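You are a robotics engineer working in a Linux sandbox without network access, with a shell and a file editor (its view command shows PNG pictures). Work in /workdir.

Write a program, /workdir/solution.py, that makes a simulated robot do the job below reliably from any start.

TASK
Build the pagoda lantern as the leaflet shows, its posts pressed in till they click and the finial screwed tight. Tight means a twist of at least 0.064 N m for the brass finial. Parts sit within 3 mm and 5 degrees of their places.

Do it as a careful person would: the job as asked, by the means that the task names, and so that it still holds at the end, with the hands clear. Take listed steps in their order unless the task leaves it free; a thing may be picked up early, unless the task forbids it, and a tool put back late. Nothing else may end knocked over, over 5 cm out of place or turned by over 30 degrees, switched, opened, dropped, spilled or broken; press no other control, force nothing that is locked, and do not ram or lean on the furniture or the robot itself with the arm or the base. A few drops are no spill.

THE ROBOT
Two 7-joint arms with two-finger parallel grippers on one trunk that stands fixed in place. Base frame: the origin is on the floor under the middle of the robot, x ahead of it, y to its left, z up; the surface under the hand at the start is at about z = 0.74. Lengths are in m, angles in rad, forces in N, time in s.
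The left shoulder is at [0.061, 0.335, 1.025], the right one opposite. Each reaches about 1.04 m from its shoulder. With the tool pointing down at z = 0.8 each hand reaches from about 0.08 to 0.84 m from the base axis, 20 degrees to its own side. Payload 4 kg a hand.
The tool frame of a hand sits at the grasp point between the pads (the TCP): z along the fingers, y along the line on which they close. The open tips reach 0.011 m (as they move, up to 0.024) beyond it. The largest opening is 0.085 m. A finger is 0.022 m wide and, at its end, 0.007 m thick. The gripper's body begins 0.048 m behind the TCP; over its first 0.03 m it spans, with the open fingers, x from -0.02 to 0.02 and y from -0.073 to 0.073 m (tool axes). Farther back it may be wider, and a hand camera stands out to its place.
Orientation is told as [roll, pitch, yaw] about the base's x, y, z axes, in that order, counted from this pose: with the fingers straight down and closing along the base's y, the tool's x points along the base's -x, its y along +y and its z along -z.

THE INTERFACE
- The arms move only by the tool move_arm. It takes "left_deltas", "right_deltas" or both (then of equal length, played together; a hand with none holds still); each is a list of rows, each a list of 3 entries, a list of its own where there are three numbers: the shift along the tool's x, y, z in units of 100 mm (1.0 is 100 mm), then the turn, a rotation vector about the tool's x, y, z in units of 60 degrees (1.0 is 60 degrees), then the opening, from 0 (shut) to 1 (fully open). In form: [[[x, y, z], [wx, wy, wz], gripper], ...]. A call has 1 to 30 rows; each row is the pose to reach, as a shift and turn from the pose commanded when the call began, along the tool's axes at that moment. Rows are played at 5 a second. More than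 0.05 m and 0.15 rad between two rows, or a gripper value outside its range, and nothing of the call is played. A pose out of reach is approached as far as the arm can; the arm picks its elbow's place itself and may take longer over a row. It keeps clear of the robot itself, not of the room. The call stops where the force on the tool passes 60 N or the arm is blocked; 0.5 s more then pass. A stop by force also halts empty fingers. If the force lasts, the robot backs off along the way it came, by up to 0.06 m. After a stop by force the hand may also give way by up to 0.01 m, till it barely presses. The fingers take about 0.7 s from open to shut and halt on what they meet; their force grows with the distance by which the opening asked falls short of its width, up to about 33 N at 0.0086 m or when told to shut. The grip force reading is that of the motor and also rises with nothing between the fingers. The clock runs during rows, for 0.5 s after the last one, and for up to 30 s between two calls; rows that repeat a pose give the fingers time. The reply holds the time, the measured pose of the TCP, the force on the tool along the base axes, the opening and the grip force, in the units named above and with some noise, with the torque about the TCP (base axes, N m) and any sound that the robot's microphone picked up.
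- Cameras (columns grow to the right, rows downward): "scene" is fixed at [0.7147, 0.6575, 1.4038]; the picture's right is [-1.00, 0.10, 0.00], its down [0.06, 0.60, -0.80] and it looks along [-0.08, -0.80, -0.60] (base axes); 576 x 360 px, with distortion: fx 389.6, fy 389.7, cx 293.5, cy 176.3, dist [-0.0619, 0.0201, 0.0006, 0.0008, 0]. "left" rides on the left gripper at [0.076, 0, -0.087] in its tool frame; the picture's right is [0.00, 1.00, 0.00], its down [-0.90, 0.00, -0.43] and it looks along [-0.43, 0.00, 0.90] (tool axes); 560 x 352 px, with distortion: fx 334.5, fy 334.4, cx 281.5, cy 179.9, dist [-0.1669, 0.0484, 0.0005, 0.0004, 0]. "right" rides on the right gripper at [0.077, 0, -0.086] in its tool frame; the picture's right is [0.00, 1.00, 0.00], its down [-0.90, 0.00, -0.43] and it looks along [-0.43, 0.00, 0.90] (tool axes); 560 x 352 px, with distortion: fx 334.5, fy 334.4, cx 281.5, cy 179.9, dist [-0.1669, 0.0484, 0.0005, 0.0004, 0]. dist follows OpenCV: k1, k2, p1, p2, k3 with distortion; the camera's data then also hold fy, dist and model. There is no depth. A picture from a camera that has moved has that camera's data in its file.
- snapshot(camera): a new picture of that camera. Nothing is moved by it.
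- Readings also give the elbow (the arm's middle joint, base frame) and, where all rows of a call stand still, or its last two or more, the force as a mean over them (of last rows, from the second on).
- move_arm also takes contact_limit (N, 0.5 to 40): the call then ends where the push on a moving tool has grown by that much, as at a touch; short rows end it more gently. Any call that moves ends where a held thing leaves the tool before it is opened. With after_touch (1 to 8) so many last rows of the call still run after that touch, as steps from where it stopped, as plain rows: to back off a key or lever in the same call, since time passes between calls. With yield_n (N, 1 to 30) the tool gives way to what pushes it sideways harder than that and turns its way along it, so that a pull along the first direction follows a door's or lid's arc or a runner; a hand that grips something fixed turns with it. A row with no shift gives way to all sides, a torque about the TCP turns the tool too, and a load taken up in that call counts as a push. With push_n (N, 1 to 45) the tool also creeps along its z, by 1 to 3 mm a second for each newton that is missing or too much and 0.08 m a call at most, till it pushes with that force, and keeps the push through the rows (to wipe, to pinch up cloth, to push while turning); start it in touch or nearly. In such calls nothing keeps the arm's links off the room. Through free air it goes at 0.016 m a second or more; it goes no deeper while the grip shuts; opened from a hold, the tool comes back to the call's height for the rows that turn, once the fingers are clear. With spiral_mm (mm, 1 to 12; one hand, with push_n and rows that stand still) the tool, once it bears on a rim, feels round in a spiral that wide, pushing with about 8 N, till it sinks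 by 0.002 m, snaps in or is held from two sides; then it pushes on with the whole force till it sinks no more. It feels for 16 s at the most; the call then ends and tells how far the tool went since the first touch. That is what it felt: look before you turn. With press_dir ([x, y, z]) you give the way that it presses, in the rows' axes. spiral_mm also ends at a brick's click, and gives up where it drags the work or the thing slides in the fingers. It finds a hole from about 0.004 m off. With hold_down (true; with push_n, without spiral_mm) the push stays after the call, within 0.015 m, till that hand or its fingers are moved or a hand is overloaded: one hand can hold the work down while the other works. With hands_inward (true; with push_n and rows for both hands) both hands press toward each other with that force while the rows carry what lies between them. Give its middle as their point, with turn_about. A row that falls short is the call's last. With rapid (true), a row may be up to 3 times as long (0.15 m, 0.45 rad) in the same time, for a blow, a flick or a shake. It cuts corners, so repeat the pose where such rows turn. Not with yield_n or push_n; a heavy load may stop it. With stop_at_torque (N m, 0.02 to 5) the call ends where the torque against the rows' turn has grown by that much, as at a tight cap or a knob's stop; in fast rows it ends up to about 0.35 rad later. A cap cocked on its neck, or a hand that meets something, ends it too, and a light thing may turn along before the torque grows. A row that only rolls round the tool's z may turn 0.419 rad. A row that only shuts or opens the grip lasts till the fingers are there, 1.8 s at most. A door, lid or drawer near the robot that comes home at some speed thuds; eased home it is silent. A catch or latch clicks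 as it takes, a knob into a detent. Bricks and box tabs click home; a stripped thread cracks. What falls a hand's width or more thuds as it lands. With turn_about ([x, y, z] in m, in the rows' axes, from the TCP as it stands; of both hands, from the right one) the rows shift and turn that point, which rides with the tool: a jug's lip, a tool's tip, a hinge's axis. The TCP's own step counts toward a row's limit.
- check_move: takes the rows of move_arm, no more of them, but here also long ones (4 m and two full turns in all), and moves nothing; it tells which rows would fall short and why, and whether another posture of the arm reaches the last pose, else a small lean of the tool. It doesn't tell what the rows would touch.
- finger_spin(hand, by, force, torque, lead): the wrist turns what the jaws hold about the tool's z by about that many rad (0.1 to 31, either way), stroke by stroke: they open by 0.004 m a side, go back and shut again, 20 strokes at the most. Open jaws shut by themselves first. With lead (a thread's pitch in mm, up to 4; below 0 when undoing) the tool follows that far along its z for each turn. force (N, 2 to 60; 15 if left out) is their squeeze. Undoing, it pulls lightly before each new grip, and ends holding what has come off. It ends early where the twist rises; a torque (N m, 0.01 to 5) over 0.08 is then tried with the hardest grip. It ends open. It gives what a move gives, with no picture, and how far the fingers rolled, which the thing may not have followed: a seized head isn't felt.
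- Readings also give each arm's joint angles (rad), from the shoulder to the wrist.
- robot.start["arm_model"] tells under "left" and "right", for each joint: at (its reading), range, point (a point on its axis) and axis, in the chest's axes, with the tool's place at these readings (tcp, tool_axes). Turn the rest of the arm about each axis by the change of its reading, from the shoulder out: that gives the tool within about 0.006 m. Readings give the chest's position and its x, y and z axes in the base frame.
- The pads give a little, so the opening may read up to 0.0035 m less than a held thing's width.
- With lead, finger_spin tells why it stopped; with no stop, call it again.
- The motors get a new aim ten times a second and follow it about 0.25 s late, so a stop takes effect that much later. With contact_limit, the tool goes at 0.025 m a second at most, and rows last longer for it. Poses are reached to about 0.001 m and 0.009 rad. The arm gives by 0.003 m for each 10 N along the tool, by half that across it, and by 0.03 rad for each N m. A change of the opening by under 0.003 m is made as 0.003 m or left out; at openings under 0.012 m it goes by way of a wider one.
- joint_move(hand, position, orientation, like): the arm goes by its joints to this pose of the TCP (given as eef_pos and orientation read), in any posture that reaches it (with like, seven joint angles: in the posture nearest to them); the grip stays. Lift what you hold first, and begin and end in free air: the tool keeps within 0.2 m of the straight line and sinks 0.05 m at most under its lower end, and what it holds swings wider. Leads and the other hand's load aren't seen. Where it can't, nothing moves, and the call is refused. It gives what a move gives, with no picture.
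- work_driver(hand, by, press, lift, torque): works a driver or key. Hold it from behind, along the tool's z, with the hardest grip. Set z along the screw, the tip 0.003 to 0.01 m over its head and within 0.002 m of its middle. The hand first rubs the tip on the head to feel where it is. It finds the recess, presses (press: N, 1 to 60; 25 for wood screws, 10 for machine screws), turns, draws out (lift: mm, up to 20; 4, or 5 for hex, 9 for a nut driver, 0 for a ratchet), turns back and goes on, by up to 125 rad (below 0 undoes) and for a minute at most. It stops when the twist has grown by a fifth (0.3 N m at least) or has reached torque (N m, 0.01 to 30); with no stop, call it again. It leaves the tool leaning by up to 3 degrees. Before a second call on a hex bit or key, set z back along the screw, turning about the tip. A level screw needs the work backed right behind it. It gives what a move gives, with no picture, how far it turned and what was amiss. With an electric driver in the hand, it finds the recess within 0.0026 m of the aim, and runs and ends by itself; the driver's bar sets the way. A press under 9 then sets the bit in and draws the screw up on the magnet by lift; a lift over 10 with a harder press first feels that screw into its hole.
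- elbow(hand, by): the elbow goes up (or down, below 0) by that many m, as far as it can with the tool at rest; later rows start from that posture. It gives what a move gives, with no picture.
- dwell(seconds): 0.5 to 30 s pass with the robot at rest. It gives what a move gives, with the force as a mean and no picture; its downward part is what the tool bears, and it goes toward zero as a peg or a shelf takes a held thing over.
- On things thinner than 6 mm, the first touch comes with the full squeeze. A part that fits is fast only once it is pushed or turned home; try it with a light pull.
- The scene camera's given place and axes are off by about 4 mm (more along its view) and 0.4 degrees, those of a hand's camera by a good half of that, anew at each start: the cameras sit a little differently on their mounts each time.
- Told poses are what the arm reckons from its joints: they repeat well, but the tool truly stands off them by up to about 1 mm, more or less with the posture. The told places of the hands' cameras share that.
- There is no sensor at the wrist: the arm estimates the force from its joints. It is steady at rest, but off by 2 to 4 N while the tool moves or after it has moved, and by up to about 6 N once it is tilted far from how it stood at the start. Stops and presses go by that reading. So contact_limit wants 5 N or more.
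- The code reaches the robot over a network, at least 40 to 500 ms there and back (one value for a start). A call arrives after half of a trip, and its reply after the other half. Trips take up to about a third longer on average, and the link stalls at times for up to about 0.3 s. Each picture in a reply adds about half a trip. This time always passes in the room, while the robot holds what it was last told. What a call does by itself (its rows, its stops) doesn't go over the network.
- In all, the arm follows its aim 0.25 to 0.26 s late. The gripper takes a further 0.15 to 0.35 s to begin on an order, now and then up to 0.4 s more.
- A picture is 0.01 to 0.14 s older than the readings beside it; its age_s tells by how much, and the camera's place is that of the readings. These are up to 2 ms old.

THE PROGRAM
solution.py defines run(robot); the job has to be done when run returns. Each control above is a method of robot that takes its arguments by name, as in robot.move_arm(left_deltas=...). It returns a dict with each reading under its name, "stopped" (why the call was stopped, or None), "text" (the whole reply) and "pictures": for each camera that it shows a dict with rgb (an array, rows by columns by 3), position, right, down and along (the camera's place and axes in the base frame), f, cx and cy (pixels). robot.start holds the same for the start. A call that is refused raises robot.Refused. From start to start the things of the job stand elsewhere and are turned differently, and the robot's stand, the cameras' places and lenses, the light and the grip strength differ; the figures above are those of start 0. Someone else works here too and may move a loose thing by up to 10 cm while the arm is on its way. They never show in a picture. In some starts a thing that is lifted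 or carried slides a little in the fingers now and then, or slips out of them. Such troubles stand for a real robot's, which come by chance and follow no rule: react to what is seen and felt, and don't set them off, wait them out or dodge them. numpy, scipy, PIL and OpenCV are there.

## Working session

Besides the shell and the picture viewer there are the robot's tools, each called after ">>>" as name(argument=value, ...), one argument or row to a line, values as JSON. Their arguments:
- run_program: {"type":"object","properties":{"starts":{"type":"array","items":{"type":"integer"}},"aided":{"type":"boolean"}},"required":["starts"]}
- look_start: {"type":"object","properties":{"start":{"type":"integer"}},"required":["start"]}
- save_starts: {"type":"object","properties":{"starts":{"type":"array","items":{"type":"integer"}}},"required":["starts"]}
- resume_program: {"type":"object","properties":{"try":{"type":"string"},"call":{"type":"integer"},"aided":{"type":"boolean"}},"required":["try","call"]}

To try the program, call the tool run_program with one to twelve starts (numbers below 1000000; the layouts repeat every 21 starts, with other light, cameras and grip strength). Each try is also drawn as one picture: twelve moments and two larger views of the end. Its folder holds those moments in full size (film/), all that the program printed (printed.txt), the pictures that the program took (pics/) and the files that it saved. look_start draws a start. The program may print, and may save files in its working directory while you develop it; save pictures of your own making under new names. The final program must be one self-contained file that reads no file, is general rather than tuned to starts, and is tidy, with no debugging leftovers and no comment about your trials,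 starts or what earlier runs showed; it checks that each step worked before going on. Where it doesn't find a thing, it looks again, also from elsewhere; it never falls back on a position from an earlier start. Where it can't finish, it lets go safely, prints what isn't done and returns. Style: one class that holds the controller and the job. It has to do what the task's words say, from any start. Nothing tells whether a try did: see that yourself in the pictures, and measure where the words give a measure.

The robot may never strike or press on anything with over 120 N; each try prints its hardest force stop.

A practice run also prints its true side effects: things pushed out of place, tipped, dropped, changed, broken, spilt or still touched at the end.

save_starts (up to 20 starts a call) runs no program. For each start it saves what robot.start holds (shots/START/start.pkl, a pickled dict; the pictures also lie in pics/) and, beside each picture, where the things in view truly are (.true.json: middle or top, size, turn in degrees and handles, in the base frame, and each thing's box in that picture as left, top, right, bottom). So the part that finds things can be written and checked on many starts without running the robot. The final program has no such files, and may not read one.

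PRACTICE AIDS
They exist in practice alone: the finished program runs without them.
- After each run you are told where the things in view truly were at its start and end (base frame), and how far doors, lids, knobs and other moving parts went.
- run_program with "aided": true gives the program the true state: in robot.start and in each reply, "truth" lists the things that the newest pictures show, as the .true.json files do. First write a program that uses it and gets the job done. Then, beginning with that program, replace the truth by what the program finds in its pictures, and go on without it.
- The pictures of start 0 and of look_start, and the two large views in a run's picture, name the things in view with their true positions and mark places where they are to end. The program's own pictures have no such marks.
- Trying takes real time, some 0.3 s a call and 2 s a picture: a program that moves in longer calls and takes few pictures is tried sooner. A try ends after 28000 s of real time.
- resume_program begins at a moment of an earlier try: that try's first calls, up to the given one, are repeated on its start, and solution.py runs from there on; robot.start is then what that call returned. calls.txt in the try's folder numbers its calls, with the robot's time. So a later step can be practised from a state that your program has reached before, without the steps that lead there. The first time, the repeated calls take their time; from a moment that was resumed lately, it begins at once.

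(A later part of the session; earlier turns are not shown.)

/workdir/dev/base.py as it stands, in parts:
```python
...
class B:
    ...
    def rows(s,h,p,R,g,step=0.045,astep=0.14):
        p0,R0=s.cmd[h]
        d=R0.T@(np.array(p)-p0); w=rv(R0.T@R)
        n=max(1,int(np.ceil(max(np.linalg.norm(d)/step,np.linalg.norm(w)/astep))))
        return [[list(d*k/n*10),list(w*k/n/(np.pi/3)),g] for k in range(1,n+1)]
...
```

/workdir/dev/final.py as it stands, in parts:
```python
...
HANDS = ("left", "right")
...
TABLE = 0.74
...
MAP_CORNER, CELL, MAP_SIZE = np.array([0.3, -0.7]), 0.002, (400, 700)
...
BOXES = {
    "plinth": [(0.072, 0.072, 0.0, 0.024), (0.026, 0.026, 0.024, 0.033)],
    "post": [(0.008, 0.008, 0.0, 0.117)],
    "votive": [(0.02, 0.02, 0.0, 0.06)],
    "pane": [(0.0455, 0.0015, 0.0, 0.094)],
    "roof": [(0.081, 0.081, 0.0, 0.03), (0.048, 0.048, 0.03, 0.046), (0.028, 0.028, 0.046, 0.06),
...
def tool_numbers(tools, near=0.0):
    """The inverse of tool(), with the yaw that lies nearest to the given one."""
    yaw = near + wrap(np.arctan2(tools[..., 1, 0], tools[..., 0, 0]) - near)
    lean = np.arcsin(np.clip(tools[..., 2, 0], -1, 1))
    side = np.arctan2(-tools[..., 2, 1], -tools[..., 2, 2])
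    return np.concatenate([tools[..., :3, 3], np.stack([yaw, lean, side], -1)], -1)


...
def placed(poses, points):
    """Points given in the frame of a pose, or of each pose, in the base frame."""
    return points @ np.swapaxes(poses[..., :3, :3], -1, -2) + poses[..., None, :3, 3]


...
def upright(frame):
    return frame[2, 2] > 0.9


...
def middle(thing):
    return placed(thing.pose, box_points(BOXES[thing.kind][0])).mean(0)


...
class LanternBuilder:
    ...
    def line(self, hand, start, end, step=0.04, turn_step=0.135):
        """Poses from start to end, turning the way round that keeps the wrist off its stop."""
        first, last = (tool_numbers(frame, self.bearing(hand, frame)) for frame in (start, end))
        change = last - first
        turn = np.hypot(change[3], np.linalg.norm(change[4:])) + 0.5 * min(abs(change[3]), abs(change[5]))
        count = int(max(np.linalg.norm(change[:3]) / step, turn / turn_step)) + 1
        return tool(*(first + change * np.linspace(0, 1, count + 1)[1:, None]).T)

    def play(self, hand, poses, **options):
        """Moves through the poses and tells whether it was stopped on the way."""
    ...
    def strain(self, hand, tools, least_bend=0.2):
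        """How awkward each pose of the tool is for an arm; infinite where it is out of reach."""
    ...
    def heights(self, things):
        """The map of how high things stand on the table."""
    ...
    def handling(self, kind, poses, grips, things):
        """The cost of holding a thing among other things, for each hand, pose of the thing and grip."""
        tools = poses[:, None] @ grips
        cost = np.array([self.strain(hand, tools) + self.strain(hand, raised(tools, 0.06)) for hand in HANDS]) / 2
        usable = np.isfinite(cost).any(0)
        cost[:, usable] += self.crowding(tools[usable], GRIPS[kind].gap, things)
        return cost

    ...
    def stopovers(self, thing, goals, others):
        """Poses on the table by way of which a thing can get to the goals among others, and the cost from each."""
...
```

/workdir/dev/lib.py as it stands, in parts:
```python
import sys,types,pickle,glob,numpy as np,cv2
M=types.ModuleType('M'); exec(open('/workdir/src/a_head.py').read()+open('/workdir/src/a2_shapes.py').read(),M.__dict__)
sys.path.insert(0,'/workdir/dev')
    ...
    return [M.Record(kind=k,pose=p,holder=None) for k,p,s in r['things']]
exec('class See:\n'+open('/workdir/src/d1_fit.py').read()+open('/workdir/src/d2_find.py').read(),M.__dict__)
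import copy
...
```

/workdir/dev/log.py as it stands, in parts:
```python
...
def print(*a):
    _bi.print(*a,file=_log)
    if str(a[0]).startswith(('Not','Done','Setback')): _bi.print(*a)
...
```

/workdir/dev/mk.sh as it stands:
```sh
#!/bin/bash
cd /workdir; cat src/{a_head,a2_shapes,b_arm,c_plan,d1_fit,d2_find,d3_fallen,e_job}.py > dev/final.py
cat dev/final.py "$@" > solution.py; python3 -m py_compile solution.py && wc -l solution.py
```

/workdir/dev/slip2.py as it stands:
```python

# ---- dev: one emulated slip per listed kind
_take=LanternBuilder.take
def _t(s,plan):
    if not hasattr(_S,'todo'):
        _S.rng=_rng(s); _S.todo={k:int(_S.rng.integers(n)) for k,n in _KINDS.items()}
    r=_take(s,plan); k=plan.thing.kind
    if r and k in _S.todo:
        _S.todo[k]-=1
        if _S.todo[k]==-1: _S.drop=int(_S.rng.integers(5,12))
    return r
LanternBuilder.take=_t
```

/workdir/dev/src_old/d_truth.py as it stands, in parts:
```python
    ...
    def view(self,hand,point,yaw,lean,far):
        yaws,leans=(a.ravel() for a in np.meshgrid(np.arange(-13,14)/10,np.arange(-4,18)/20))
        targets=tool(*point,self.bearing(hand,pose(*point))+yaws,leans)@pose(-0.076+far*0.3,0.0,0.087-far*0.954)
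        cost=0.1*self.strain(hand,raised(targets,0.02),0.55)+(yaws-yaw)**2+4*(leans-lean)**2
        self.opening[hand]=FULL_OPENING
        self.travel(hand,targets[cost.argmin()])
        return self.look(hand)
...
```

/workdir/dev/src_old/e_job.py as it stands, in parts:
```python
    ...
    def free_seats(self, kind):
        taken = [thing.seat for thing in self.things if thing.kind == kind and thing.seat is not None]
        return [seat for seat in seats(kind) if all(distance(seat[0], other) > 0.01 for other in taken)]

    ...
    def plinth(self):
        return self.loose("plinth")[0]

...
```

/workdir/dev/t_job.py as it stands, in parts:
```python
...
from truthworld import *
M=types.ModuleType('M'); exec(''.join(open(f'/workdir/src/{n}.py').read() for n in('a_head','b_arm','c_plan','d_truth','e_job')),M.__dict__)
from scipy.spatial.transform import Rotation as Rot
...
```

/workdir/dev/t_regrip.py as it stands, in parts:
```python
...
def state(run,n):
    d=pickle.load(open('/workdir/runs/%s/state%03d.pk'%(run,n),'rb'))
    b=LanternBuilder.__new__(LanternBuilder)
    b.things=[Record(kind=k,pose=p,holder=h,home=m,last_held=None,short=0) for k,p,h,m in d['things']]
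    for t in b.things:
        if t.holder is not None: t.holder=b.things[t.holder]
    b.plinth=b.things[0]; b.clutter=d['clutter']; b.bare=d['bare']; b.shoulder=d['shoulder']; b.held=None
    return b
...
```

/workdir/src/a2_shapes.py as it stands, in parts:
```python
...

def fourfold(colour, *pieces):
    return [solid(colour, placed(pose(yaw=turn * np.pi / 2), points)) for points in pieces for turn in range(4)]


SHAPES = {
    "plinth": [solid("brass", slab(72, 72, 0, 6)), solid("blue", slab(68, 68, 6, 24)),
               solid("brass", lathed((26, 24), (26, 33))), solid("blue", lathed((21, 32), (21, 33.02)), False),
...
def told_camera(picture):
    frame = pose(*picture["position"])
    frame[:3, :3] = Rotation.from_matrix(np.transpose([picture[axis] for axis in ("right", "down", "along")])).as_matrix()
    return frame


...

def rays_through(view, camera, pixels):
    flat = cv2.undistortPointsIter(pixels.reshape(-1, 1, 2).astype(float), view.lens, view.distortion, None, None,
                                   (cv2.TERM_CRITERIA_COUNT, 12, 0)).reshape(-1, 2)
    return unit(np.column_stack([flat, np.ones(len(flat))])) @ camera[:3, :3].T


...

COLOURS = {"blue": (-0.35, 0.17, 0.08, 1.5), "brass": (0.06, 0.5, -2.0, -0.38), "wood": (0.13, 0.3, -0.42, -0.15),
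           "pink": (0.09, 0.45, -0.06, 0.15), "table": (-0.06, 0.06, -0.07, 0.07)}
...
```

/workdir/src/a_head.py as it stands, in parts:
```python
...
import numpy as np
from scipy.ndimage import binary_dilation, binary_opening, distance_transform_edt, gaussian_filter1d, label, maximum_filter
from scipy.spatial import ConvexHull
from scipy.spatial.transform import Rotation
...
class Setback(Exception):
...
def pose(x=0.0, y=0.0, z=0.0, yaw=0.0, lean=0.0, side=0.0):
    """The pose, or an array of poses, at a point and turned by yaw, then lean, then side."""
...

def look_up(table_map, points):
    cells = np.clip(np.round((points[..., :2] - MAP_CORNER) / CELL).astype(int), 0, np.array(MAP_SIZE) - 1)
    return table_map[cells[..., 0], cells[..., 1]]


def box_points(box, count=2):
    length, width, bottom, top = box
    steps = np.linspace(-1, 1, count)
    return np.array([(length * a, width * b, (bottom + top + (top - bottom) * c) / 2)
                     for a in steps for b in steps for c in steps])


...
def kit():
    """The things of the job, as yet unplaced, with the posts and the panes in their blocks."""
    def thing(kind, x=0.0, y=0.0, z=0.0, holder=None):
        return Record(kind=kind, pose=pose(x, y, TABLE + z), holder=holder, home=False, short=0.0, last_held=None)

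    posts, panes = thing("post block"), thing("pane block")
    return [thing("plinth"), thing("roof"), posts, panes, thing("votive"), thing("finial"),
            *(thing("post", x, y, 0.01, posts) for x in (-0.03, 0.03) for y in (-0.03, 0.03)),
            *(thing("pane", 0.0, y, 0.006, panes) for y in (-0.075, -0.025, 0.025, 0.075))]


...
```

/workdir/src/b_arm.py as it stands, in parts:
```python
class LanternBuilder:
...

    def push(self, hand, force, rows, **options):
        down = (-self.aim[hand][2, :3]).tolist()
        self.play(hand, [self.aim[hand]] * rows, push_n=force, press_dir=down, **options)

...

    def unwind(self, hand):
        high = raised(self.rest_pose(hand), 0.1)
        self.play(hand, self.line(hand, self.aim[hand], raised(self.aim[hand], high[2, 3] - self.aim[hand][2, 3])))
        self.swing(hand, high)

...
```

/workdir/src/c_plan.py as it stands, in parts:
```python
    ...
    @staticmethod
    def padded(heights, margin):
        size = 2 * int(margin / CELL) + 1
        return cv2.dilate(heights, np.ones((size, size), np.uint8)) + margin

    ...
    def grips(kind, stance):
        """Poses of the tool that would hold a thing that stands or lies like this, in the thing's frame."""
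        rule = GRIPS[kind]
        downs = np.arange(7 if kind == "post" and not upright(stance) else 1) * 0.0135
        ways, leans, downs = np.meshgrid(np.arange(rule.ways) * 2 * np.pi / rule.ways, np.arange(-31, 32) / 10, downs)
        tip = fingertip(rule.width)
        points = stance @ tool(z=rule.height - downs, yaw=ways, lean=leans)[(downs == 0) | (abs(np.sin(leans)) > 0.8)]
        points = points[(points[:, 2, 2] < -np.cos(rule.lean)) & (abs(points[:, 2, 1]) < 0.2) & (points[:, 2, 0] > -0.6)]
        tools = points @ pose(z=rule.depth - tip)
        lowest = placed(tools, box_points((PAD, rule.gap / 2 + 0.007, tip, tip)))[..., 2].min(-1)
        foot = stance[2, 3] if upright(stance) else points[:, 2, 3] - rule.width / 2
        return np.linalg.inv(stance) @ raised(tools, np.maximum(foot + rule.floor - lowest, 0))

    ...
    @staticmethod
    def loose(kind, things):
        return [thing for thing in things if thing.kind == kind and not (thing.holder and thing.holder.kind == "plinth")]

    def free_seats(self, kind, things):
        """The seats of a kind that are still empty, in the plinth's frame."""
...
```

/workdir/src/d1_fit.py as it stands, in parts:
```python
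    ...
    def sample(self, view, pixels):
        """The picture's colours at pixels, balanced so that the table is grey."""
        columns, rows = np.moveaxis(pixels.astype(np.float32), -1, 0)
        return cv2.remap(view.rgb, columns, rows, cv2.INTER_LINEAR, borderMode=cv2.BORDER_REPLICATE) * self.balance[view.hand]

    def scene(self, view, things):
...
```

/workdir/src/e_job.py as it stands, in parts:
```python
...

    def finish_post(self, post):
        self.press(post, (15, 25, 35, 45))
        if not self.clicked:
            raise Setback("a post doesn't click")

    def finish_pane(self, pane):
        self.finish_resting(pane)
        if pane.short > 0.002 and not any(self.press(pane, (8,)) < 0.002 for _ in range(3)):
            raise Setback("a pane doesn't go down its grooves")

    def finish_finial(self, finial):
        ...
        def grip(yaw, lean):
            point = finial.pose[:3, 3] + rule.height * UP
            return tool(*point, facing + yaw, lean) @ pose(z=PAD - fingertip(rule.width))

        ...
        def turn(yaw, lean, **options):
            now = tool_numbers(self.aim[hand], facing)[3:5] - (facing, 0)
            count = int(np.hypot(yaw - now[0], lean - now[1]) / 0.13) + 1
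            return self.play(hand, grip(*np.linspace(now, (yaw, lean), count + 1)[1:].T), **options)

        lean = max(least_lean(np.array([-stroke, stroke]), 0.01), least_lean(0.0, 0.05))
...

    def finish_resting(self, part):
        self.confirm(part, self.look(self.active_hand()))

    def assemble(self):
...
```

```bash
cd /workdir; python3 - <<'EOF'
def sub(p,*pairs):
    s=open(p).read()
    for a,b in pairs:
        assert a in s,(p,a)
        s=s.replace(a,b)
    open(p,'w').write(s)
sub('src/a_head.py',
 ("from scipy.ndimage import binary_dilation, binary_opening, distance_transform_edt, gaussian_filter1d, label, maximum_filter\n",
  "from scipy.ndimage import (binary_dilation, binary_opening, distance_transform_edt, gaussian_filter1d, label,\n                           maximum_filter)\n"),
 ("def look_up(table_map, points):\n",'def look_up(table_map, points):\n    """The values of a map of the table under points."""\n'),
 ("def box_points(box, count=2):\n",'def box_points(box, count=2):\n    """A grid of points that fills a box, with so many along each edge."""\n'),
 ('''    """The things of the job, as yet unplaced, with the posts and the panes in their blocks."""
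''','''    """The things of the job, as yet unplaced, with the posts and the panes in their blocks.

    Each has its holder, whether it is home in the lantern, how far short of home it was left, and where
    it was last held.
    """
'''))
s=open('src/a_head.py').read().rstrip('\n')+'\n'; open('src/a_head.py','w').write(s)
s=open('src/a2_shapes.py').read().strip('\n'); open('src/a2_shapes.py','w').write('\n\n'+s+'\n')
s=open('src/b_arm.py').read().strip('\n'); open('src/b_arm.py','w').write('\n\n'+s+'\n')
for n in ('c_plan','d1_fit','d2_find','d3_fallen','e_job'):
    s=open(f'src/{n}.py').read().strip('\n'); open(f'src/{n}.py','w').write('\n'+s+'\n')
sub('src/a2_shapes.py',
 ('''    frame = pose(*picture["position"])
    frame[:3, :3] = Rotation.from_matrix(np.transpose([picture[axis] for axis in ("right", "down", "along")])).as_matrix()
''','''    """The pose of a picture's camera as the robot tells it."""
    frame, axes = pose(*picture["position"]), [picture[axis] for axis in ("right", "down", "along")]
    frame[:3, :3] = Rotation.from_matrix(np.transpose(axes)).as_matrix()
'''),
 ("def fourfold(colour, *pieces):\n",'def fourfold(colour, *pieces):\n    """Solids that repeat at every quarter turn."""\n'),
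 ("SHAPES = {\n","# What each thing looks like.\nSHAPES = {\n"),
 ("COLOURS = {","# For each material, the least and the greatest logarithm of red over green, and of blue over green.\nCOLOURS = {"),
 ("def rays_through(view, camera, pixels):\n",'def rays_through(view, camera, pixels):\n    """The directions in which a camera sees pixels."""\n'))
sub('src/c_plan.py',
 ('''        points = points[(points[:, 2, 2] < -np.cos(rule.lean)) & (abs(points[:, 2, 1]) < 0.2) & (points[:, 2, 0] > -0.6)]
''','''        ahead, aside, along = points[:, 2, :3].T
        points = points[(ahead > -0.6) & (abs(aside) < 0.2) & (along < -np.cos(rule.lean))]
'''),
 ('''        """Poses of the tool that would hold a thing that stands or lies like this, in the thing's frame."""
''','''        """Poses of the tool that would hold a thing that stands or lies like this, in the thing's frame.

        A lying post may also be held crosswise anywhere down its length.
        """
'''),
 ('''    def loose(kind, things):
        return [thing for thing in things if thing.kind == kind and not (thing.holder and thing.holder.kind == "plinth")]
''','''    def loose(kind, things):
        """The things of a kind that are not on the plinth, which is the first of all things."""
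        return [thing for thing in things if thing.kind == kind and thing.holder is not things[0]]
'''),
 ("    def padded(heights, margin):\n",'    def padded(heights, margin):\n        """A map of heights that has grown by a margin to all sides."""\n'))
sub('src/d1_fit.py',
 ('''        return cv2.remap(view.rgb, columns, rows, cv2.INTER_LINEAR, borderMode=cv2.BORDER_REPLICATE) * self.balance[view.hand]
''','''        colours = cv2.remap(view.rgb, columns, rows, cv2.INTER_LINEAR, borderMode=cv2.BORDER_REPLICATE)
        return colours * self.balance[view.hand]
'''))
sub('src/b_arm.py',
 ("    def push(self, hand, force, rows, **options):\n",'    def push(self, hand, force, rows, **options):\n        """Pushes straight down with a force for the time of so many rows."""\n'),
 ("    def unwind(self, hand):\n",'    def unwind(self, hand):\n        """Rises well clear of the table and swings back into a good posture."""\n'))
sub('src/e_job.py',
 ("    def finish_post(self, post):\n",'    def finish_post(self, post):\n        """Presses a post in till it clicks."""\n'),
 ("    def finish_pane(self, pane):\n",'    def finish_pane(self, pane):\n        """Checks a pane, and pushes it down its grooves if it was let go above its seat."""\n'),
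 ("    def finish_resting(self, part):\n",'    def finish_resting(self, part):\n        """Checks that a part which has just been let go is seen in its place."""\n'))
EOF
grep -n "loose(" src/*.py | cut -c1-150; dev/mk.sh dev/log.py; python3 dev/lint.py | head
```

```text
src/c_plan.py:158:    def loose(kind, things):
src/c_plan.py:183:            for thing in self.loose(kind, things):
src/c_plan.py:186:                    plan = self.next_plan(self.loose(kind, things), things)
src/e_job.py:86:            parts = self.loose(kind, self.things)
src/e_job.py:186:        finial = self.loose("finial", self.things)[0]
src/e_job.py:269:        if self.loose("roof", self.things):
1466 solution.py
unused run 1396
unused __init__ 346
unused local free_seats {'self'}
unused local matches {'score'}
no docstring: ['wrap', 'unit', 'raised', 'distance', 'yaw_of', 'upright', 'middle', 'run', 'thing', '__init__', 'measured', 'bearing', 'nearest_hand', 'move', 'rest_pose', 'rest', 'camera', 'group', 'put', 'views_round', 'shortfall', 'active_hand', 'undone', 'spread', 'usable', 'seen', 'scores', 'grip', 'least_lean', 'turn', 'errors']
```

```bash
cd /workdir; echo "_KINDS=dict(post=4,votive=1,roof=1,finial=2)" > /tmp/k.py; dev/mk.sh dev/log.py dev/slip.py dev/slip2.py /tmp/k.py
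```

```text
1495 solution.py
```

>>> run_program(
  starts=[43,45,46,48,49,50,51,52,53],
  aided=true,
)

```text
start 43: the program ran to its end; ended at 1321 s after 538 calls; force stops 0; side effects: none; picture: runs/025_start43/film.png
truly, at the start (base frame, m): lantern plinth middle [0.616, 0.011, 0.756], turned -88.0 degrees; fretwork pane middle [0.569, 0.318, 0.793], turned 2.0 degrees; fretwork pane middle [0.571, 0.268, 0.793], turned 2.0 degrees; fretwork pane middle [0.573, 0.218, 0.793], turned 2.0 degrees; fretwork pane middle [0.575, 0.168, 0.793], turned 2.0 degrees; pink votive middle [0.756, 0.002, 0.77], turned 48.0 degrees; pagoda roof middle [0.788, -0.195, 0.784], turned -101.0 degrees; grooved post middle [0.562, -0.141, 0.808], turned -65.0 degrees; grooved post middle [0.587, -0.195, 0.808], turned -65.0 degrees; grooved post middle [0.642, -0.169, 0.808], turned -65.0 degrees; grooved post middle [0.616, -0.115, 0.808], turned -65.0 degrees; brass finial middle [0.68, 0.157, 0.754], turned 174.0 degrees; pane block middle [0.572, 0.243, 0.753], turned -88.0 degrees; post block middle [0.602, -0.155, 0.751], turned -65.0 degrees; drip pan middle [0.61, -0.388, 0.765], turned -90.0 degrees; drip pan middle [0.61, -0.475, 0.765], turned -90.0 degrees
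truly, at the end (base frame, m): lantern plinth middle [0.617, 0.011, 0.756], turned -88.0 degrees; fretwork pane middle [0.618, -0.039, 0.811], turned 1.0 degrees; fretwork pane middle [0.566, 0.01, 0.811], turned -88.0 degrees; fretwork pane middle [0.616, 0.061, 0.811], turned 1.0 degrees; fretwork pane middle [0.666, 0.013, 0.811], turned -88.0 degrees; pink votive middle [0.617, 0.011, 0.794], turned 54.0 degrees; pagoda roof middle [0.668, -0.094, 0.841], turned -123.0 degrees; grooved post middle [0.665, 0.062, 0.811], turned 1.0 degrees; grooved post middle [0.668, -0.038, 0.811], turned -88.0 degrees; grooved post middle [0.568, -0.041, 0.811], turned -88.0 degrees; grooved post middle [0.565, 0.059, 0.811], turned -88.0 degrees; brass finial middle [0.712, 0.282, 0.754], turned 20.0 degrees; drip pan middle [0.61, -0.475, 0.765], turned -90.0 degrees; drip pan middle [0.61, -0.388, 0.765], turned -90.0 degrees; drip pan middle [0.61, -0.562, 0.765], turned -90.0 degrees; drip pan middle [0.688, -0.431, 0.765], turned -90.0 degrees
Setback: the post slipped out of the fingers
Setback: the post slipped out of the fingers
Setback: the post slipped out of the fingers
Setback: the votive slipped out of the fingers
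Setback: the roof slipped out of the fingers
Setback: the roof is not to be seen
Setback: the hands can't bring the roof to its place
Setback: the hands can't bring the roof to its place
Setback: the roof is not to be seen
Setback: the hands can't bring the roof to its place
Setback: the hands can't bring the roof to its place
Not done: roof, finial

start 45: the program ran to its end; ended at 922 s after 424 calls; force stops 0; side effects: none; picture: runs/025_start45/film.png
truly, at the start (base frame, m): lantern plinth middle [0.613, 0.019, 0.756], turned -92.0 degrees; fretwork pane middle [0.619, 0.293, 0.793], turned -1.0 degrees; fretwork pane middle [0.619, 0.243, 0.793], turned -1.0 degrees; fretwork pane middle [0.618, 0.193, 0.793], turned -1.0 degrees; fretwork pane middle [0.618, 0.143, 0.793], turned -1.0 degrees; pink votive middle [0.751, 0.138, 0.77], turned 112.0 degrees; pagoda roof middle [0.784, -0.181, 0.784], turned -96.0 degrees; grooved post middle [0.554, -0.209, 0.808], turned -72.0 degrees; grooved post middle [0.573, -0.266, 0.808], turned -72.0 degrees; grooved post middle [0.63, -0.247, 0.808], turned -72.0 degrees; grooved post middle [0.611, -0.19, 0.808], turned -72.0 degrees; brass finial middle [0.739, -0.04, 0.754], turned 71.0 degrees; pane block middle [0.618, 0.218, 0.753], turned -91.0 degrees; post block middle [0.592, -0.228, 0.751], turned -72.0 degrees; drip pan middle [0.61, -0.388, 0.765], turned -90.0 degrees; drip pan middle [0.61, -0.475, 0.765], turned -90.0 degrees
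truly, at the end (base frame, m): lantern plinth middle [0.613, 0.019, 0.756], turned -91.0 degrees; fretwork pane middle [0.619, 0.293, 0.793], turned -1.0 degrees; fretwork pane middle [0.619, 0.243, 0.793], turned -1.0 degrees; fretwork pane middle [0.618, 0.193, 0.793], turned -1.0 degrees; fretwork pane middle [0.618, 0.143, 0.793], turned -1.0 degrees; pink votive middle [0.754, 0.071, 0.76], turned 78.0 degrees; pagoda roof middle [0.784, -0.181, 0.784], turned -96.0 degrees; grooved post middle [0.665, 0.068, 0.811], turned -3.0 degrees; grooved post middle [0.562, -0.03, 0.811], turned -91.0 degrees; grooved post middle [0.565, 0.07, 0.811], turned -92.0 degrees; grooved post middle [0.662, -0.032, 0.811], turned 180.0 degrees; brass finial middle [0.562, -0.121, 0.754], turned -26.0 degrees; drip pan middle [0.61, -0.475, 0.765], turned -90.0 degrees; drip pan middle [0.61, -0.388, 0.765], turned -90.0 degrees; drip pan middle [0.61, -0.562, 0.765], turned -90.0 degrees; drip pan middle [0.688, -0.431, 0.765], turned -90.0 degrees
Setback: the post slipped out of the fingers
Setback: the post slipped out of the fingers
Setback: the votive slipped out of the fingers
Setback: the hands can't bring the votive to its place
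Setback: the hands can't bring the votive to its place
Setback: the hands can't bring the votive to its place
Setback: the hands can't bring the votive to its place
Setback: the hands can't bring the votive to its place
Setback: the hands can't bring the votive to its place
Not done: roof, votive, finial, pane, pane, pane, pane

start 46: the program ran to its end; ended at 903 s after 440 calls; force stops 0; side effects: none; picture: runs/025_start46/film.png
truly, at the start (base frame, m): lantern plinth middle [0.765, 0.21, 0.756], turned 6.0 degrees; fretwork pane middle [0.599, 0.325, 0.793], turned -3.0 degrees; fretwork pane middle [0.596, 0.275, 0.793], turned -3.0 degrees; fretwork pane middle [0.593, 0.225, 0.793], turned -3.0 degrees; fretwork pane middle [0.59, 0.175, 0.793], turned -3.0 degrees; pink votive middle [0.569, -0.103, 0.77], turned -32.0 degrees; pagoda roof middle [0.713, -0.008, 0.784], turned -98.0 degrees; grooved post middle [0.572, -0.182, 0.808], turned -89.0 degrees; grooved post middle [0.573, -0.242, 0.808], turned -89.0 degrees; grooved post middle [0.633, -0.241, 0.808], turned -89.0 degrees; grooved post middle [0.632, -0.181, 0.808], turned -89.0 degrees; brass finial middle [0.578, 0.051, 0.754], turned 111.0 degrees; post block middle [0.602, -0.211, 0.751], turned -89.0 degrees; drip pan middle [0.61, -0.338, 0.765], turned -90.0 degrees; pane block middle [0.595, 0.25, 0.753], turned -93.0 degrees; drip pan middle [0.688, -0.381, 0.765], turned -90.0 degrees
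truly, at the end (base frame, m): lantern plinth middle [0.759, 0.197, 0.756], turned 28.0 degrees; fretwork pane middle [0.715, 0.173, 0.811], turned -62.0 degrees; fretwork pane middle [0.661, 0.285, 0.767], turned -6.0 degrees; fretwork pane middle [0.594, 0.225, 0.793], turned -3.0 degrees; fretwork pane middle [0.783, 0.153, 0.811], turned 28.0 degrees; pink votive middle [0.76, 0.197, 0.794], turned 58.0 degrees; pagoda roof middle [0.713, -0.008, 0.784], turned -98.0 degrees; grooved post middle [0.827, 0.177, 0.811], turned 29.0 degrees; grooved post middle [0.739, 0.129, 0.811], turned 118.0 degrees; grooved post middle [0.779, 0.265, 0.811], turned 28.0 degrees; grooved post middle [0.691, 0.217, 0.811], turned -62.0 degrees; brass finial middle [0.578, 0.051, 0.754], turned 111.0 degrees; drip pan middle [0.61, -0.425, 0.765], turned -90.0 degrees; drip pan middle [0.61, -0.512, 0.765], turned -90.0 degrees; drip pan middle [0.61, -0.338, 0.765], turned -90.0 degrees; drip pan middle [0.688, -0.469, 0.765], turned -90.0 degrees
Setback: the post slipped out of the fingers
Setback: the votive slipped out of the fingers
Setback: the pane slipped out of the fingers
Setback: the pane slipped out of the fingers
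Setback: the pane is not to be seen
Setback: the pane is not to be seen
Setback: the pane is not to be seen
Setback: the pane is not to be seen
Setback: the pane is not to be seen
Not done: roof, finial, pane, pane

start 48: the program ran to its end; ended at 674 s after 320 calls; force stops 0; side effects: none; picture: runs/025_start48/film.png
truly, at the start (base frame, m): lantern plinth middle [0.632, 0.126, 0.756], turned -93.0 degrees; fretwork pane middle [0.589, 0.402, 0.793], turned 1.0 degrees; fretwork pane middle [0.59, 0.352, 0.793], turned 1.0 degrees; fretwork pane middle [0.591, 0.302, 0.793], turned 1.0 degrees; fretwork pane middle [0.592, 0.252, 0.793], turned 1.0 degrees; pink votive middle [0.779, 0.292, 0.77], turned -7.0 degrees; pagoda roof middle [0.775, -0.102, 0.784], turned -86.0 degrees; grooved post middle [0.573, -0.097, 0.808], turned -103.0 degrees; grooved post middle [0.559, -0.156, 0.808], turned -103.0 degrees; grooved post middle [0.618, -0.169, 0.808], turned -103.0 degrees; grooved post middle [0.632, -0.111, 0.808], turned -103.0 degrees; brass finial middle [0.515, 0.197, 0.754], turned 123.0 degrees; post block middle [0.596, -0.133, 0.751], turned -103.0 degrees; drip pan middle [0.61, -0.288, 0.765], turned -90.0 degrees; drip pan middle [0.688, -0.331, 0.765], turned -90.0 degrees; drip pan middle [0.61, -0.375, 0.765], turned -90.0 degrees
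truly, at the end (base frame, m): lantern plinth middle [0.632, 0.126, 0.756], turned -93.0 degrees; fretwork pane middle [0.589, 0.402, 0.793], turned 1.0 degrees; fretwork pane middle [0.59, 0.352, 0.793], turned 1.0 degrees; fretwork pane middle [0.591, 0.302, 0.793], turned 1.0 degrees; fretwork pane middle [0.592, 0.252, 0.793], turned 1.0 degrees; pink votive middle [0.676, 0.254, 0.76], turned 21.0 degrees; pagoda roof middle [0.775, -0.102, 0.784], turned -86.0 degrees; grooved post middle [0.58, 0.079, 0.811], turned -92.0 degrees; grooved post middle [0.585, 0.178, 0.811], turned -93.0 degrees; grooved post middle [0.685, 0.174, 0.811], turned -92.0 degrees; grooved post middle [0.68, 0.074, 0.811], turned -93.0 degrees; brass finial middle [0.782, 0.386, 0.76], turned 113.0 degrees; drip pan middle [0.61, -0.462, 0.765], turned -90.0 degrees; drip pan middle [0.61, -0.375, 0.765], turned -90.0 degrees; pane block middle [0.591, 0.327, 0.753], turned -89.0 degrees; drip pan middle [0.688, -0.419, 0.765], turned -90.0 degrees
Setback: the left hand was stopped on its way
Setback: the votive slipped out of the fingers
Setback: the hands can't bring the votive to its place
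Setback: the hands can't bring the votive to its place
Setback: the hands can't bring the votive to its place
Setback: the hands can't bring the votive to its place
Setback: the hands can't bring the votive to its place
Setback: the hands can't bring the votive to its place
Not done: roof, votive, finial, pane, pane, pane, pane

start 49: the program ran to its end; ended at 1076 s after 443 calls; force stops 0; side effects: none; picture: runs/025_start49/film.png
truly, at the start (base frame, m): lantern plinth middle [0.676, 0.069, 0.756], turned -84.0 degrees; fretwork pane middle [0.614, 0.348, 0.793], turned -8.0 degrees; fretwork pane middle [0.607, 0.298, 0.793], turned -8.0 degrees; fretwork pane middle [0.599, 0.249, 0.793], turned -8.0 degrees; fretwork pane middle [0.592, 0.199, 0.793], turned -8.0 degrees; pink votive middle [0.718, 0.296, 0.77], turned 146.0 degrees; pagoda roof middle [0.743, -0.141, 0.784], turned -78.0 degrees; grooved post middle [0.538, -0.167, 0.808], turned -88.0 degrees; grooved post middle [0.541, -0.227, 0.808], turned -88.0 degrees; grooved post middle [0.601, -0.224, 0.808], turned -88.0 degrees; grooved post middle [0.598, -0.165, 0.808], turned -88.0 degrees; brass finial middle [0.79, 0.242, 0.754], turned -110.0 degrees; pane block middle [0.603, 0.273, 0.753], turned -98.0 degrees; post block middle [0.569, -0.196, 0.751], turned -88.0 degrees; drip pan middle [0.61, -0.338, 0.765], turned -90.0 degrees; drip pan middle [0.61, -0.425, 0.765], turned -90.0 degrees
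truly, at the end (base frame, m): lantern plinth middle [0.676, 0.069, 0.756], turned -84.0 degrees; fretwork pane middle [0.726, 0.074, 0.811], turned -84.0 degrees; fretwork pane middle [0.671, 0.118, 0.811], turned 6.0 degrees; fretwork pane middle [0.627, 0.063, 0.811], turned -84.0 degrees; fretwork pane middle [0.681, 0.02, 0.811], turned 6.0 degrees; pink votive middle [0.677, 0.069, 0.794], turned -160.0 degrees; pagoda roof middle [0.822, -0.071, 0.778], turned 152.0 degrees; grooved post middle [0.631, 0.014, 0.811], turned 6.0 degrees; grooved post middle [0.731, 0.024, 0.811], turned 6.0 degrees; grooved post middle [0.621, 0.113, 0.811], turned -84.0 degrees; grooved post middle [0.721, 0.124, 0.811], turned 6.0 degrees; brass finial middle [0.554, -0.044, 0.754], turned 4.0 degrees; drip pan middle [0.61, -0.425, 0.765], turned -90.0 degrees; drip pan middle [0.61, -0.512, 0.765], turned -90.0 degrees; drip pan middle [0.61, -0.338, 0.765], turned -90.0 degrees; drip pan middle [0.688, -0.469, 0.765], turned -90.0 degrees
Setback: the post slipped out of the fingers
Setback: the votive slipped out of the fingers
Setback: the roof slipped out of the fingers
Setback: the roof is not to be seen
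Setback: the roof is not to be seen
Setback: the roof is not to be seen
Setback: the roof is not to be seen
Setback: the roof is not to be seen
Setback: the roof is not to be seen
Not done: roof, finial

start 50: the program ran to its end; ended at 1345 s after 605 calls; force stops 0; side effects: none; picture: runs/025_start50/film.png
truly, at the start (base frame, m): lantern plinth middle [0.71, -0.023, 0.756], turned 85.0 degrees; fretwork pane middle [0.597, 0.264, 0.793], turned 3.0 degrees; fretwork pane middle [0.6, 0.214, 0.793], turned 3.0 degrees; fretwork pane middle [0.603, 0.164, 0.793], turned 3.0 degrees; fretwork pane middle [0.605, 0.114, 0.793], turned 3.0 degrees; pink votive middle [0.805, 0.119, 0.77], turned -171.0 degrees; pagoda roof middle [0.768, -0.224, 0.784], turned -92.0 degrees; grooved post middle [0.572, -0.252, 0.808], turned -97.0 degrees; grooved post middle [0.565, -0.311, 0.808], turned -97.0 degrees; grooved post middle [0.624, -0.318, 0.808], turned -97.0 degrees; grooved post middle [0.631, -0.259, 0.808], turned -97.0 degrees; brass finial middle [0.592, -0.179, 0.754], turned -99.0 degrees; post block middle [0.598, -0.285, 0.751], turned -97.0 degrees; drip pan middle [0.61, -0.438, 0.765], turned -90.0 degrees; pane block middle [0.601, 0.189, 0.753], turned -87.0 degrees; drip pan middle [0.61, -0.525, 0.765], turned -90.0 degrees
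truly, at the end (base frame, m): lantern plinth middle [0.711, -0.025, 0.756], turned 69.0 degrees; fretwork pane middle [0.728, 0.022, 0.811], turned -20.0 degrees; fretwork pane middle [0.664, -0.007, 0.811], turned 70.0 degrees; fretwork pane middle [0.693, -0.071, 0.811], turned -20.0 degrees; fretwork pane middle [0.758, -0.042, 0.811], turned 69.0 degrees; pink votive middle [0.711, -0.025, 0.794], turned 167.0 degrees; pagoda roof middle [0.711, -0.026, 0.904], turned -20.0 degrees; grooved post middle [0.775, 0.005, 0.811], turned -111.0 degrees; grooved post middle [0.646, -0.054, 0.811], turned -20.0 degrees; grooved post middle [0.681, 0.04, 0.811], turned -20.0 degrees; drip pan middle [0.61, -0.438, 0.765], turned -90.0 degrees; drip pan middle [0.61, -0.525, 0.765], turned -90.0 degrees; drip pan middle [0.688, -0.481, 0.765], turned -90.0 degrees; drip pan middle [0.61, -0.612, 0.765], turned -90.0 degrees; post block middle [0.597, -0.285, 0.751], turned -97.0 degrees; drip pan middle [0.688, -0.569, 0.765], turned -90.0 degrees
Setback: the finial slipped out of the fingers
Setback: the post slipped out of the fingers
Setback: the votive slipped out of the fingers
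Setback: the roof slipped out of the fingers
Setback: the roof is not to be seen
Setback: row 1 steps farther than a row can; nothing moved
Done: the lantern is built.

start 51: the program ran to its end; ended at 405 s after 180 calls; force stops 0; side effects: lant post3 on the floor; picture: runs/025_start51/film.png
truly, at the start (base frame, m): lantern plinth middle [0.59, 0.001, 0.756], turned -8.0 degrees; fretwork pane middle [0.593, 0.363, 0.793], turned -3.0 degrees; fretwork pane middle [0.591, 0.313, 0.793], turned -3.0 degrees; fretwork pane middle [0.588, 0.263, 0.793], turned -3.0 degrees; fretwork pane middle [0.585, 0.213, 0.793], turned -3.0 degrees; pink votive middle [0.697, 0.153, 0.77], turned -145.0 degrees; pagoda roof middle [0.786, -0.157, 0.784], turned -87.0 degrees; grooved post middle [0.553, -0.157, 0.808], turned -71.0 degrees; grooved post middle [0.572, -0.214, 0.808], turned -71.0 degrees; grooved post middle [0.628, -0.195, 0.808], turned -71.0 degrees; grooved post middle [0.609, -0.138, 0.808], turned -71.0 degrees; brass finial middle [0.772, 0.145, 0.754], turned 129.0 degrees; post block middle [0.591, -0.176, 0.751], turned -71.0 degrees; drip pan middle [0.61, -0.338, 0.765], turned -90.0 degrees; pane block middle [0.589, 0.288, 0.753], turned -93.0 degrees; drip pan middle [0.61, -0.425, 0.765], turned -90.0 degrees
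truly, at the end (base frame, m): lantern plinth middle [0.59, 0.001, 0.756], turned -8.0 degrees; fretwork pane middle [0.593, 0.363, 0.793], turned -3.0 degrees; fretwork pane middle [0.591, 0.313, 0.793], turned -3.0 degrees; fretwork pane middle [0.588, 0.263, 0.793], turned -3.0 degrees; fretwork pane middle [0.585, 0.213, 0.793], turned -3.0 degrees; pink votive middle [0.697, 0.153, 0.77], turned -145.0 degrees; pagoda roof middle [0.786, -0.157, 0.784], turned -87.0 degrees; grooved post middle [0.533, -0.042, 0.811], turned -8.0 degrees; grooved post middle [0.571, -0.214, 0.808], turned -71.0 degrees; grooved post middle [0.628, -0.195, 0.808], turned -72.0 degrees; grooved post middle [0.302, 0.025, 0.008], turned -29.0 degrees; brass finial middle [0.772, 0.145, 0.754], turned 129.0 degrees; drip pan middle [0.61, -0.425, 0.765], turned -90.0 degrees; drip pan middle [0.61, -0.512, 0.765], turned -90.0 degrees; drip pan middle [0.61, -0.338, 0.765], turned -90.0 degrees; drip pan middle [0.688, -0.469, 0.765], turned -90.0 degrees
Setback: the post slipped out of the fingers
Setback: the post is not to be seen
Setback: the post is not to be seen
Setback: the post is not to be seen
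Setback: the post is not to be seen
Setback: the post is not to be seen
Setback: the post is not to be seen
Not done: roof, votive, finial, post, post, post, pane, pane, pane, pane

start 52: the program ran to its end; ended at 612 s after 292 calls; force stops 0; side effects: none; picture: runs/025_start52/film.png
truly, at the start (base frame, m): lantern plinth middle [0.645, -0.032, 0.756], turned -104.0 degrees; fretwork pane middle [0.597, 0.253, 0.793], turned 0.0 degrees; fretwork pane middle [0.597, 0.203, 0.793], turned 0.0 degrees; fretwork pane middle [0.597, 0.153, 0.793], turned 0.0 degrees; fretwork pane middle [0.597, 0.103, 0.793], turned 0.0 degrees; pink votive middle [0.746, 0.145, 0.77], turned 173.0 degrees; pagoda roof middle [0.77, -0.215, 0.784], turned -90.0 degrees; grooved post middle [0.573, -0.224, 0.808], turned -84.0 degrees; grooved post middle [0.579, -0.284, 0.808], turned -84.0 degrees; grooved post middle [0.639, -0.278, 0.808], turned -84.0 degrees; grooved post middle [0.633, -0.219, 0.808], turned -84.0 degrees; brass finial middle [0.786, 0.05, 0.754], turned -43.0 degrees; post block middle [0.606, -0.251, 0.751], turned -84.0 degrees; drip pan middle [0.61, -0.438, 0.765], turned -90.0 degrees; drip pan middle [0.61, -0.525, 0.765], turned -90.0 degrees; drip pan middle [0.688, -0.481, 0.765], turned -90.0 degrees
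truly, at the end (base frame, m): lantern plinth middle [0.644, -0.028, 0.756], turned -102.0 degrees; fretwork pane middle [0.597, 0.254, 0.793], turned 0.0 degrees; fretwork pane middle [0.597, 0.204, 0.793], turned 0.0 degrees; fretwork pane middle [0.597, 0.154, 0.793], turned 0.0 degrees; fretwork pane middle [0.597, 0.104, 0.793], turned 0.0 degrees; pink votive middle [0.637, 0.063, 0.768], turned -137.0 degrees; pagoda roof middle [0.77, -0.215, 0.784], turned -90.0 degrees; grooved post middle [0.682, -0.088, 0.811], turned -102.0 degrees; grooved post middle [0.606, 0.031, 0.811], turned -12.0 degrees; grooved post middle [0.584, -0.066, 0.811], turned -102.0 degrees; grooved post middle [0.704, 0.01, 0.811], turned -102.0 degrees; brass finial middle [0.784, 0.235, 0.754], turned -137.0 degrees; drip pan middle [0.61, -0.438, 0.765], turned -90.0 degrees; drip pan middle [0.61, -0.525, 0.765], turned -90.0 degrees; drip pan middle [0.688, -0.481, 0.765], turned -90.0 degrees; drip pan middle [0.61, -0.612, 0.765], turned -90.0 degrees
Setback: the post slipped out of the fingers
Setback: the votive slipped out of the fingers
Setback: the hands can't bring the votive to its place
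Setback: the hands can't bring the votive to its place
Setback: the hands can't bring the votive to its place
Setback: the hands can't bring the votive to its place
Setback: the hands can't bring the votive to its place
Setback: the hands can't bring the votive to its place
Not done: roof, votive, finial, pane, pane, pane, pane

start 53: the program ran to its end; ended at 665 s after 309 calls; force stops 0; side effects: none; picture: runs/025_start53/film.png
truly, at the start (base frame, m): lantern plinth middle [0.642, 0.024, 0.756], turned -91.0 degrees; fretwork pane middle [0.636, 0.293, 0.793], turned 7.0 degrees; fretwork pane middle [0.642, 0.244, 0.793], turned 7.0 degrees; fretwork pane middle [0.648, 0.194, 0.793], turned 7.0 degrees; fretwork pane middle [0.654, 0.144, 0.793], turned 7.0 degrees; pink votive middle [0.837, 0.073, 0.77], turned 19.0 degrees; pagoda roof middle [0.815, -0.126, 0.784], turned -93.0 degrees; grooved post middle [0.587, -0.186, 0.808], turned -89.0 degrees; grooved post middle [0.588, -0.246, 0.808], turned -89.0 degrees; grooved post middle [0.648, -0.245, 0.808], turned -89.0 degrees; grooved post middle [0.647, -0.185, 0.808], turned -89.0 degrees; brass finial middle [0.764, 0.174, 0.754], turned -116.0 degrees; pane block middle [0.645, 0.219, 0.753], turned -83.0 degrees; post block middle [0.618, -0.215, 0.751], turned -89.0 degrees; drip pan middle [0.66, -0.388, 0.765], turned -90.0 degrees; drip pan middle [0.66, -0.475, 0.765], turned -90.0 degrees
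truly, at the end (base frame, m): lantern plinth middle [0.642, 0.024, 0.756], turned -91.0 degrees; fretwork pane middle [0.636, 0.293, 0.793], turned 7.0 degrees; fretwork pane middle [0.642, 0.244, 0.793], turned 7.0 degrees; fretwork pane middle [0.648, 0.194, 0.793], turned 7.0 degrees; fretwork pane middle [0.654, 0.144, 0.793], turned 7.0 degrees; pink votive middle [0.802, 0.036, 0.76], turned 80.0 degrees; pagoda roof middle [0.816, -0.126, 0.784], turned -93.0 degrees; grooved post middle [0.691, -0.026, 0.811], turned -90.0 degrees; grooved post middle [0.591, -0.025, 0.811], turned -91.0 degrees; grooved post middle [0.592, 0.075, 0.811], turned -91.0 degrees; grooved post middle [0.692, 0.074, 0.811], turned -90.0 degrees; brass finial middle [0.764, 0.174, 0.754], turned -116.0 degrees; drip pan middle [0.66, -0.475, 0.765], turned -90.0 degrees; drip pan middle [0.66, -0.388, 0.765], turned -90.0 degrees; drip pan middle [0.66, -0.562, 0.765], turned -90.0 degrees; drip pan middle [0.738, -0.431, 0.765], turned -90.0 degrees
Setback: the post slipped out of the fingers
Setback: the votive slipped out of the fingers
Setback: the hands can't bring the votive to its place
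Setback: the hands can't bring the votive to its place
Setback: the hands can't bring the votive to its place
Setback: the hands can't bring the votive to its place
Setback: the hands can't bring the votive to its place
Setback: the hands can't bring the votive to its place
Not done: roof, votive, finial, pane, pane, pane, pane
```

```bash
cd /workdir; for s in 45 48 52 53; do echo == $s; grep -E "pin_down votive|put_aside votive|EMULATED drop of votive" runs/025_start$s/log.txt | head -4 | cut -c1-150; ls runs/025_start$s/state* | tail -6 | head -1; done; echo; grep -B8 -A3 "row 1 steps" runs/025_start50/log.txt | cut -c1-200; grep -B3 -A1 "pane slipped" runs/025_start46/log.txt | cut -c1-200
```

```text
== 45
EMULATED drop of votive row 7 [ 0.642  0.046  0.954 -0.11   0.1    0.002]
 710.1 pin_down votive 0.86 up 0.00 [0.754 0.071 0.76 ] err [ 0.2 -0.3 -0.3] tilt 90
 733.1 pin_down votive 0.90 up -0.00 [0.754 0.071 0.76 ] err [ 0.  -0.2 -0.2] tilt 90
 733.1 put_aside votive -> False [0.725 0.077 0.76 ] up -0.00
runs/025_start45/state079.pk
== 48
EMULATED drop of votive row 8 [ 0.652  0.15   0.953 -0.074  0.096  0.   ]
 461.7 pin_down votive 0.67 up 0.03 [0.676 0.255 0.76 ] err [-0.4  1.  -0.2] tilt 90
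 487.9 pin_down votive 0.68 up 0.00 [0.676 0.255 0.76 ] err [0.1 0.8 0.2] tilt 90
 487.9 put_aside votive -> False [0.687 0.227 0.76 ] up 0.00
runs/025_start48/state060.pk
== 52
EMULATED drop of votive row 8 [ 0.649 -0.014  0.931 -0.21   0.098 -0.002]
 391.2 pin_down votive 0.79 up 0.30 [0.636 0.064 0.767] err [-0.6  1.1 -1.3] tilt 72
 415.0 pin_down votive 0.79 up 0.30 [0.637 0.065 0.767] err [-0.3  1.8 -0.9] tilt 72
 415.0 put_aside votive -> False [0.665 0.062 0.758] up 0.30
runs/025_start52/state054.pk
== 53
EMULATED drop of votive row 10 [ 0.636  0.022  0.884  0.779  0.391 -0.003]
 455.0 pin_down votive 0.87 up 0.01 [0.801 0.036 0.76 ] err [-0.6 -0.2  0.2] tilt 90
 482.9 pin_down votive 0.87 up -0.00 [0.802 0.035 0.76 ] err [ 0.1 -0.6  0.1] tilt 90
 482.9 put_aside votive -> False [0.773 0.041 0.76 ] up -0.00
runs/025_start53/state058.pk

1159.9 call move_arm ['stopped in row 4 (right hand): the torque grew by the amount asked; the commanded pose is now the measured one']
1168.1 call move_arm ['stopped in row 9 (right hand): the torque grew by the amount asked; the commanded pose is now the measured one']
1179.0 call move_arm ['stopped in row 11 (right hand): the torque grew by the amount asked; the commanded pose is now the measured on']
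1186.8 call move_arm ['stopped in row 4 (right hand): the torque grew by the amount asked; the commanded pose is now the measured one']
1195.5 call move_arm ['stopped in row 14 (right hand): the torque grew by the amount asked; the commanded pose is now the measured on']
1206.0 call move_arm ['stopped in row 17 (right hand): the torque grew by the amount asked; the commanded pose is now the measured on']
1241.8 call move_arm ['stopped in row 13 (right hand): the torque grew by the amount asked; the commanded pose is now the measured on']
1253.1 call finger_spin ['fingers rolled: 0.698', 'strokes: 1']
Setback: row 1 steps farther than a row can; nothing moved
1285.1   fit v137 plinth q 0.82 d [ 0.1 -0.3  0. ] err [-0.3 -0.   0.5] tilt 0
1285.1   fit v137 post block q 0.89 d [-0.2  0.1  0. ] err [ 0.   0.3 -0. ] tilt 0
1285.1   fit v137 pane block q 0.93 d [-0.2 -0.1  0. ] err [ 1.1 -0.6 -0. ] tilt 0
 653.4   fit v81 pane q 1.00 d [ 0.1 -0.6 -0. ] err [-0.2 -0.8  0.6] tilt 0
 653.4 take pane left True cost 1.2 [0.595, 0.274, 0.836, -0.055, 0.1, 0.0] op 0.0032 cpu 95
 655.3 call move_arm ['stopped in row 6 (left hand): the held thing left the tool; the commanded pose is now the measured one']
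Setback: the pane slipped out of the fingers
 686.2   fit v89 plinth q 0.84 d [-0.  -0.1  0. ] err [ 0.  -0.3  0.5] tilt 0
--
 705.1 take pane left True cost 1.2 [0.595, 0.275, 0.836, -0.052, 0.1, -0.0] op 0.0032 cpu 101
 708.4   fit v92 plinth q 0.73 d [-0.2 -0.1  0. ] err [-0.2 -0.4  0.5] tilt 0
 713.7 call move_arm ['stopped in row 17 (left hand): the held thing left the tool; the commanded pose is now the measured one']
Setback: the pane slipped out of the fingers
 753.0 unwind right q [-0.283, 0.199, 0.044, 1.384, -0.075, 1.368, 0.328]
```

```bash
cd /workdir; python3 - <<'EOF'
p='src/e_job.py'; s=open(p).read()
a='''            return self.play(hand, grip(*np.linspace(now, (yaw, lean), count + 1)[1:].T), **options)
'''
b='''            first, *others = grip(*np.linspace(now, (yaw, lean), count + 1)[1:].T)
            return self.play(hand, [*self.line(hand, self.aim[hand], first), *others], **options)
'''
assert a in s; open(p,'w').write(s.replace(a,b))
EOF
dev/mk.sh dev/log.py; cd dev; cat > t_votive.py <<'EOF'
from t_regrip import *
ims=[]
for s,n in [(45,79),(48,60),(52,54),(53,58)]:
    b=state('025_start%d'%s,n)
    st=b.loose('votive',b.things)[0]
    others=[o for o in b.things if o is not st]
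    t0=time.time()
    grips=b.grips('votive',st.pose)
    tk=b.handling('votive',st.pose[None],grips,others)
    tools=st.pose@grips
    goals=b.plinth.pose@np.concatenate(b.free_seats('votive',b.things))
    so,later=b.stopovers(st,goals,others)
    plan=b.plan([st],so,b.things,later)
    print(s,n,'grips',len(grips),'reach',sum(np.isfinite(b.strain(h,tools)).sum() for h in HANDS),'takeable',np.isfinite(tk).any(0).sum(),'stopovers',len(so),'lying',sum(not upright(x) for x in so),'plan',plan and (round(plan.cost,1),tool_numbers(st.pose@plan.grip).round(2),so[plan.goal][:3,3].round(3)),'%.1fs'%(time.time()-t0))
    h=b.heights(b.things); im=np.dstack([np.clip((h-TABLE)*1700,0,255),b.bare*60,(b.clutter>TABLE)*160]).astype(np.uint8)
    c=((placed(st.pose,box_points(BOXES['votive'][0]))[:,1::-1]-MAP_CORNER[::-1])/CELL).astype(np.int32)
    cv2.polylines(im,[cv2.convexHull(c)],True,(0,255,255),1)
    hd=((placed(st.pose,np.array([[0,0,.05]]))[0,1::-1]-MAP_CORNER[::-1])/CELL).astype(int); cv2.circle(im,tuple(int(x) for x in hd),2,(0,0,255),-1)
    m=((middle(st)[:2]-MAP_CORNER)/CELL).astype(int)
    ims.append(cv2.resize(im[m[0]-80:m[0]+80,m[1]-80:m[1]+80][::-1,::-1],None,fx=2,fy=2,interpolation=cv2.INTER_NEAREST))
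cv2.imwrite('/workdir/view/regrip.png',np.hstack(ims))
EOF
python3 t_votive.py
```

```text
1467 solution.py
45 79 grips 34 reach 12 takeable 0 stopovers 253 lying 29 plan None 0.5s
48 60 grips 34 reach 30 takeable 0 stopovers 271 lying 47 plan None 0.5s
52 54 grips 34 reach 32 takeable 0 stopovers 265 lying 41 plan None 0.4s
53 58 grips 34 reach 15 takeable 0 stopovers 271 lying 47 plan None 0.3s
```

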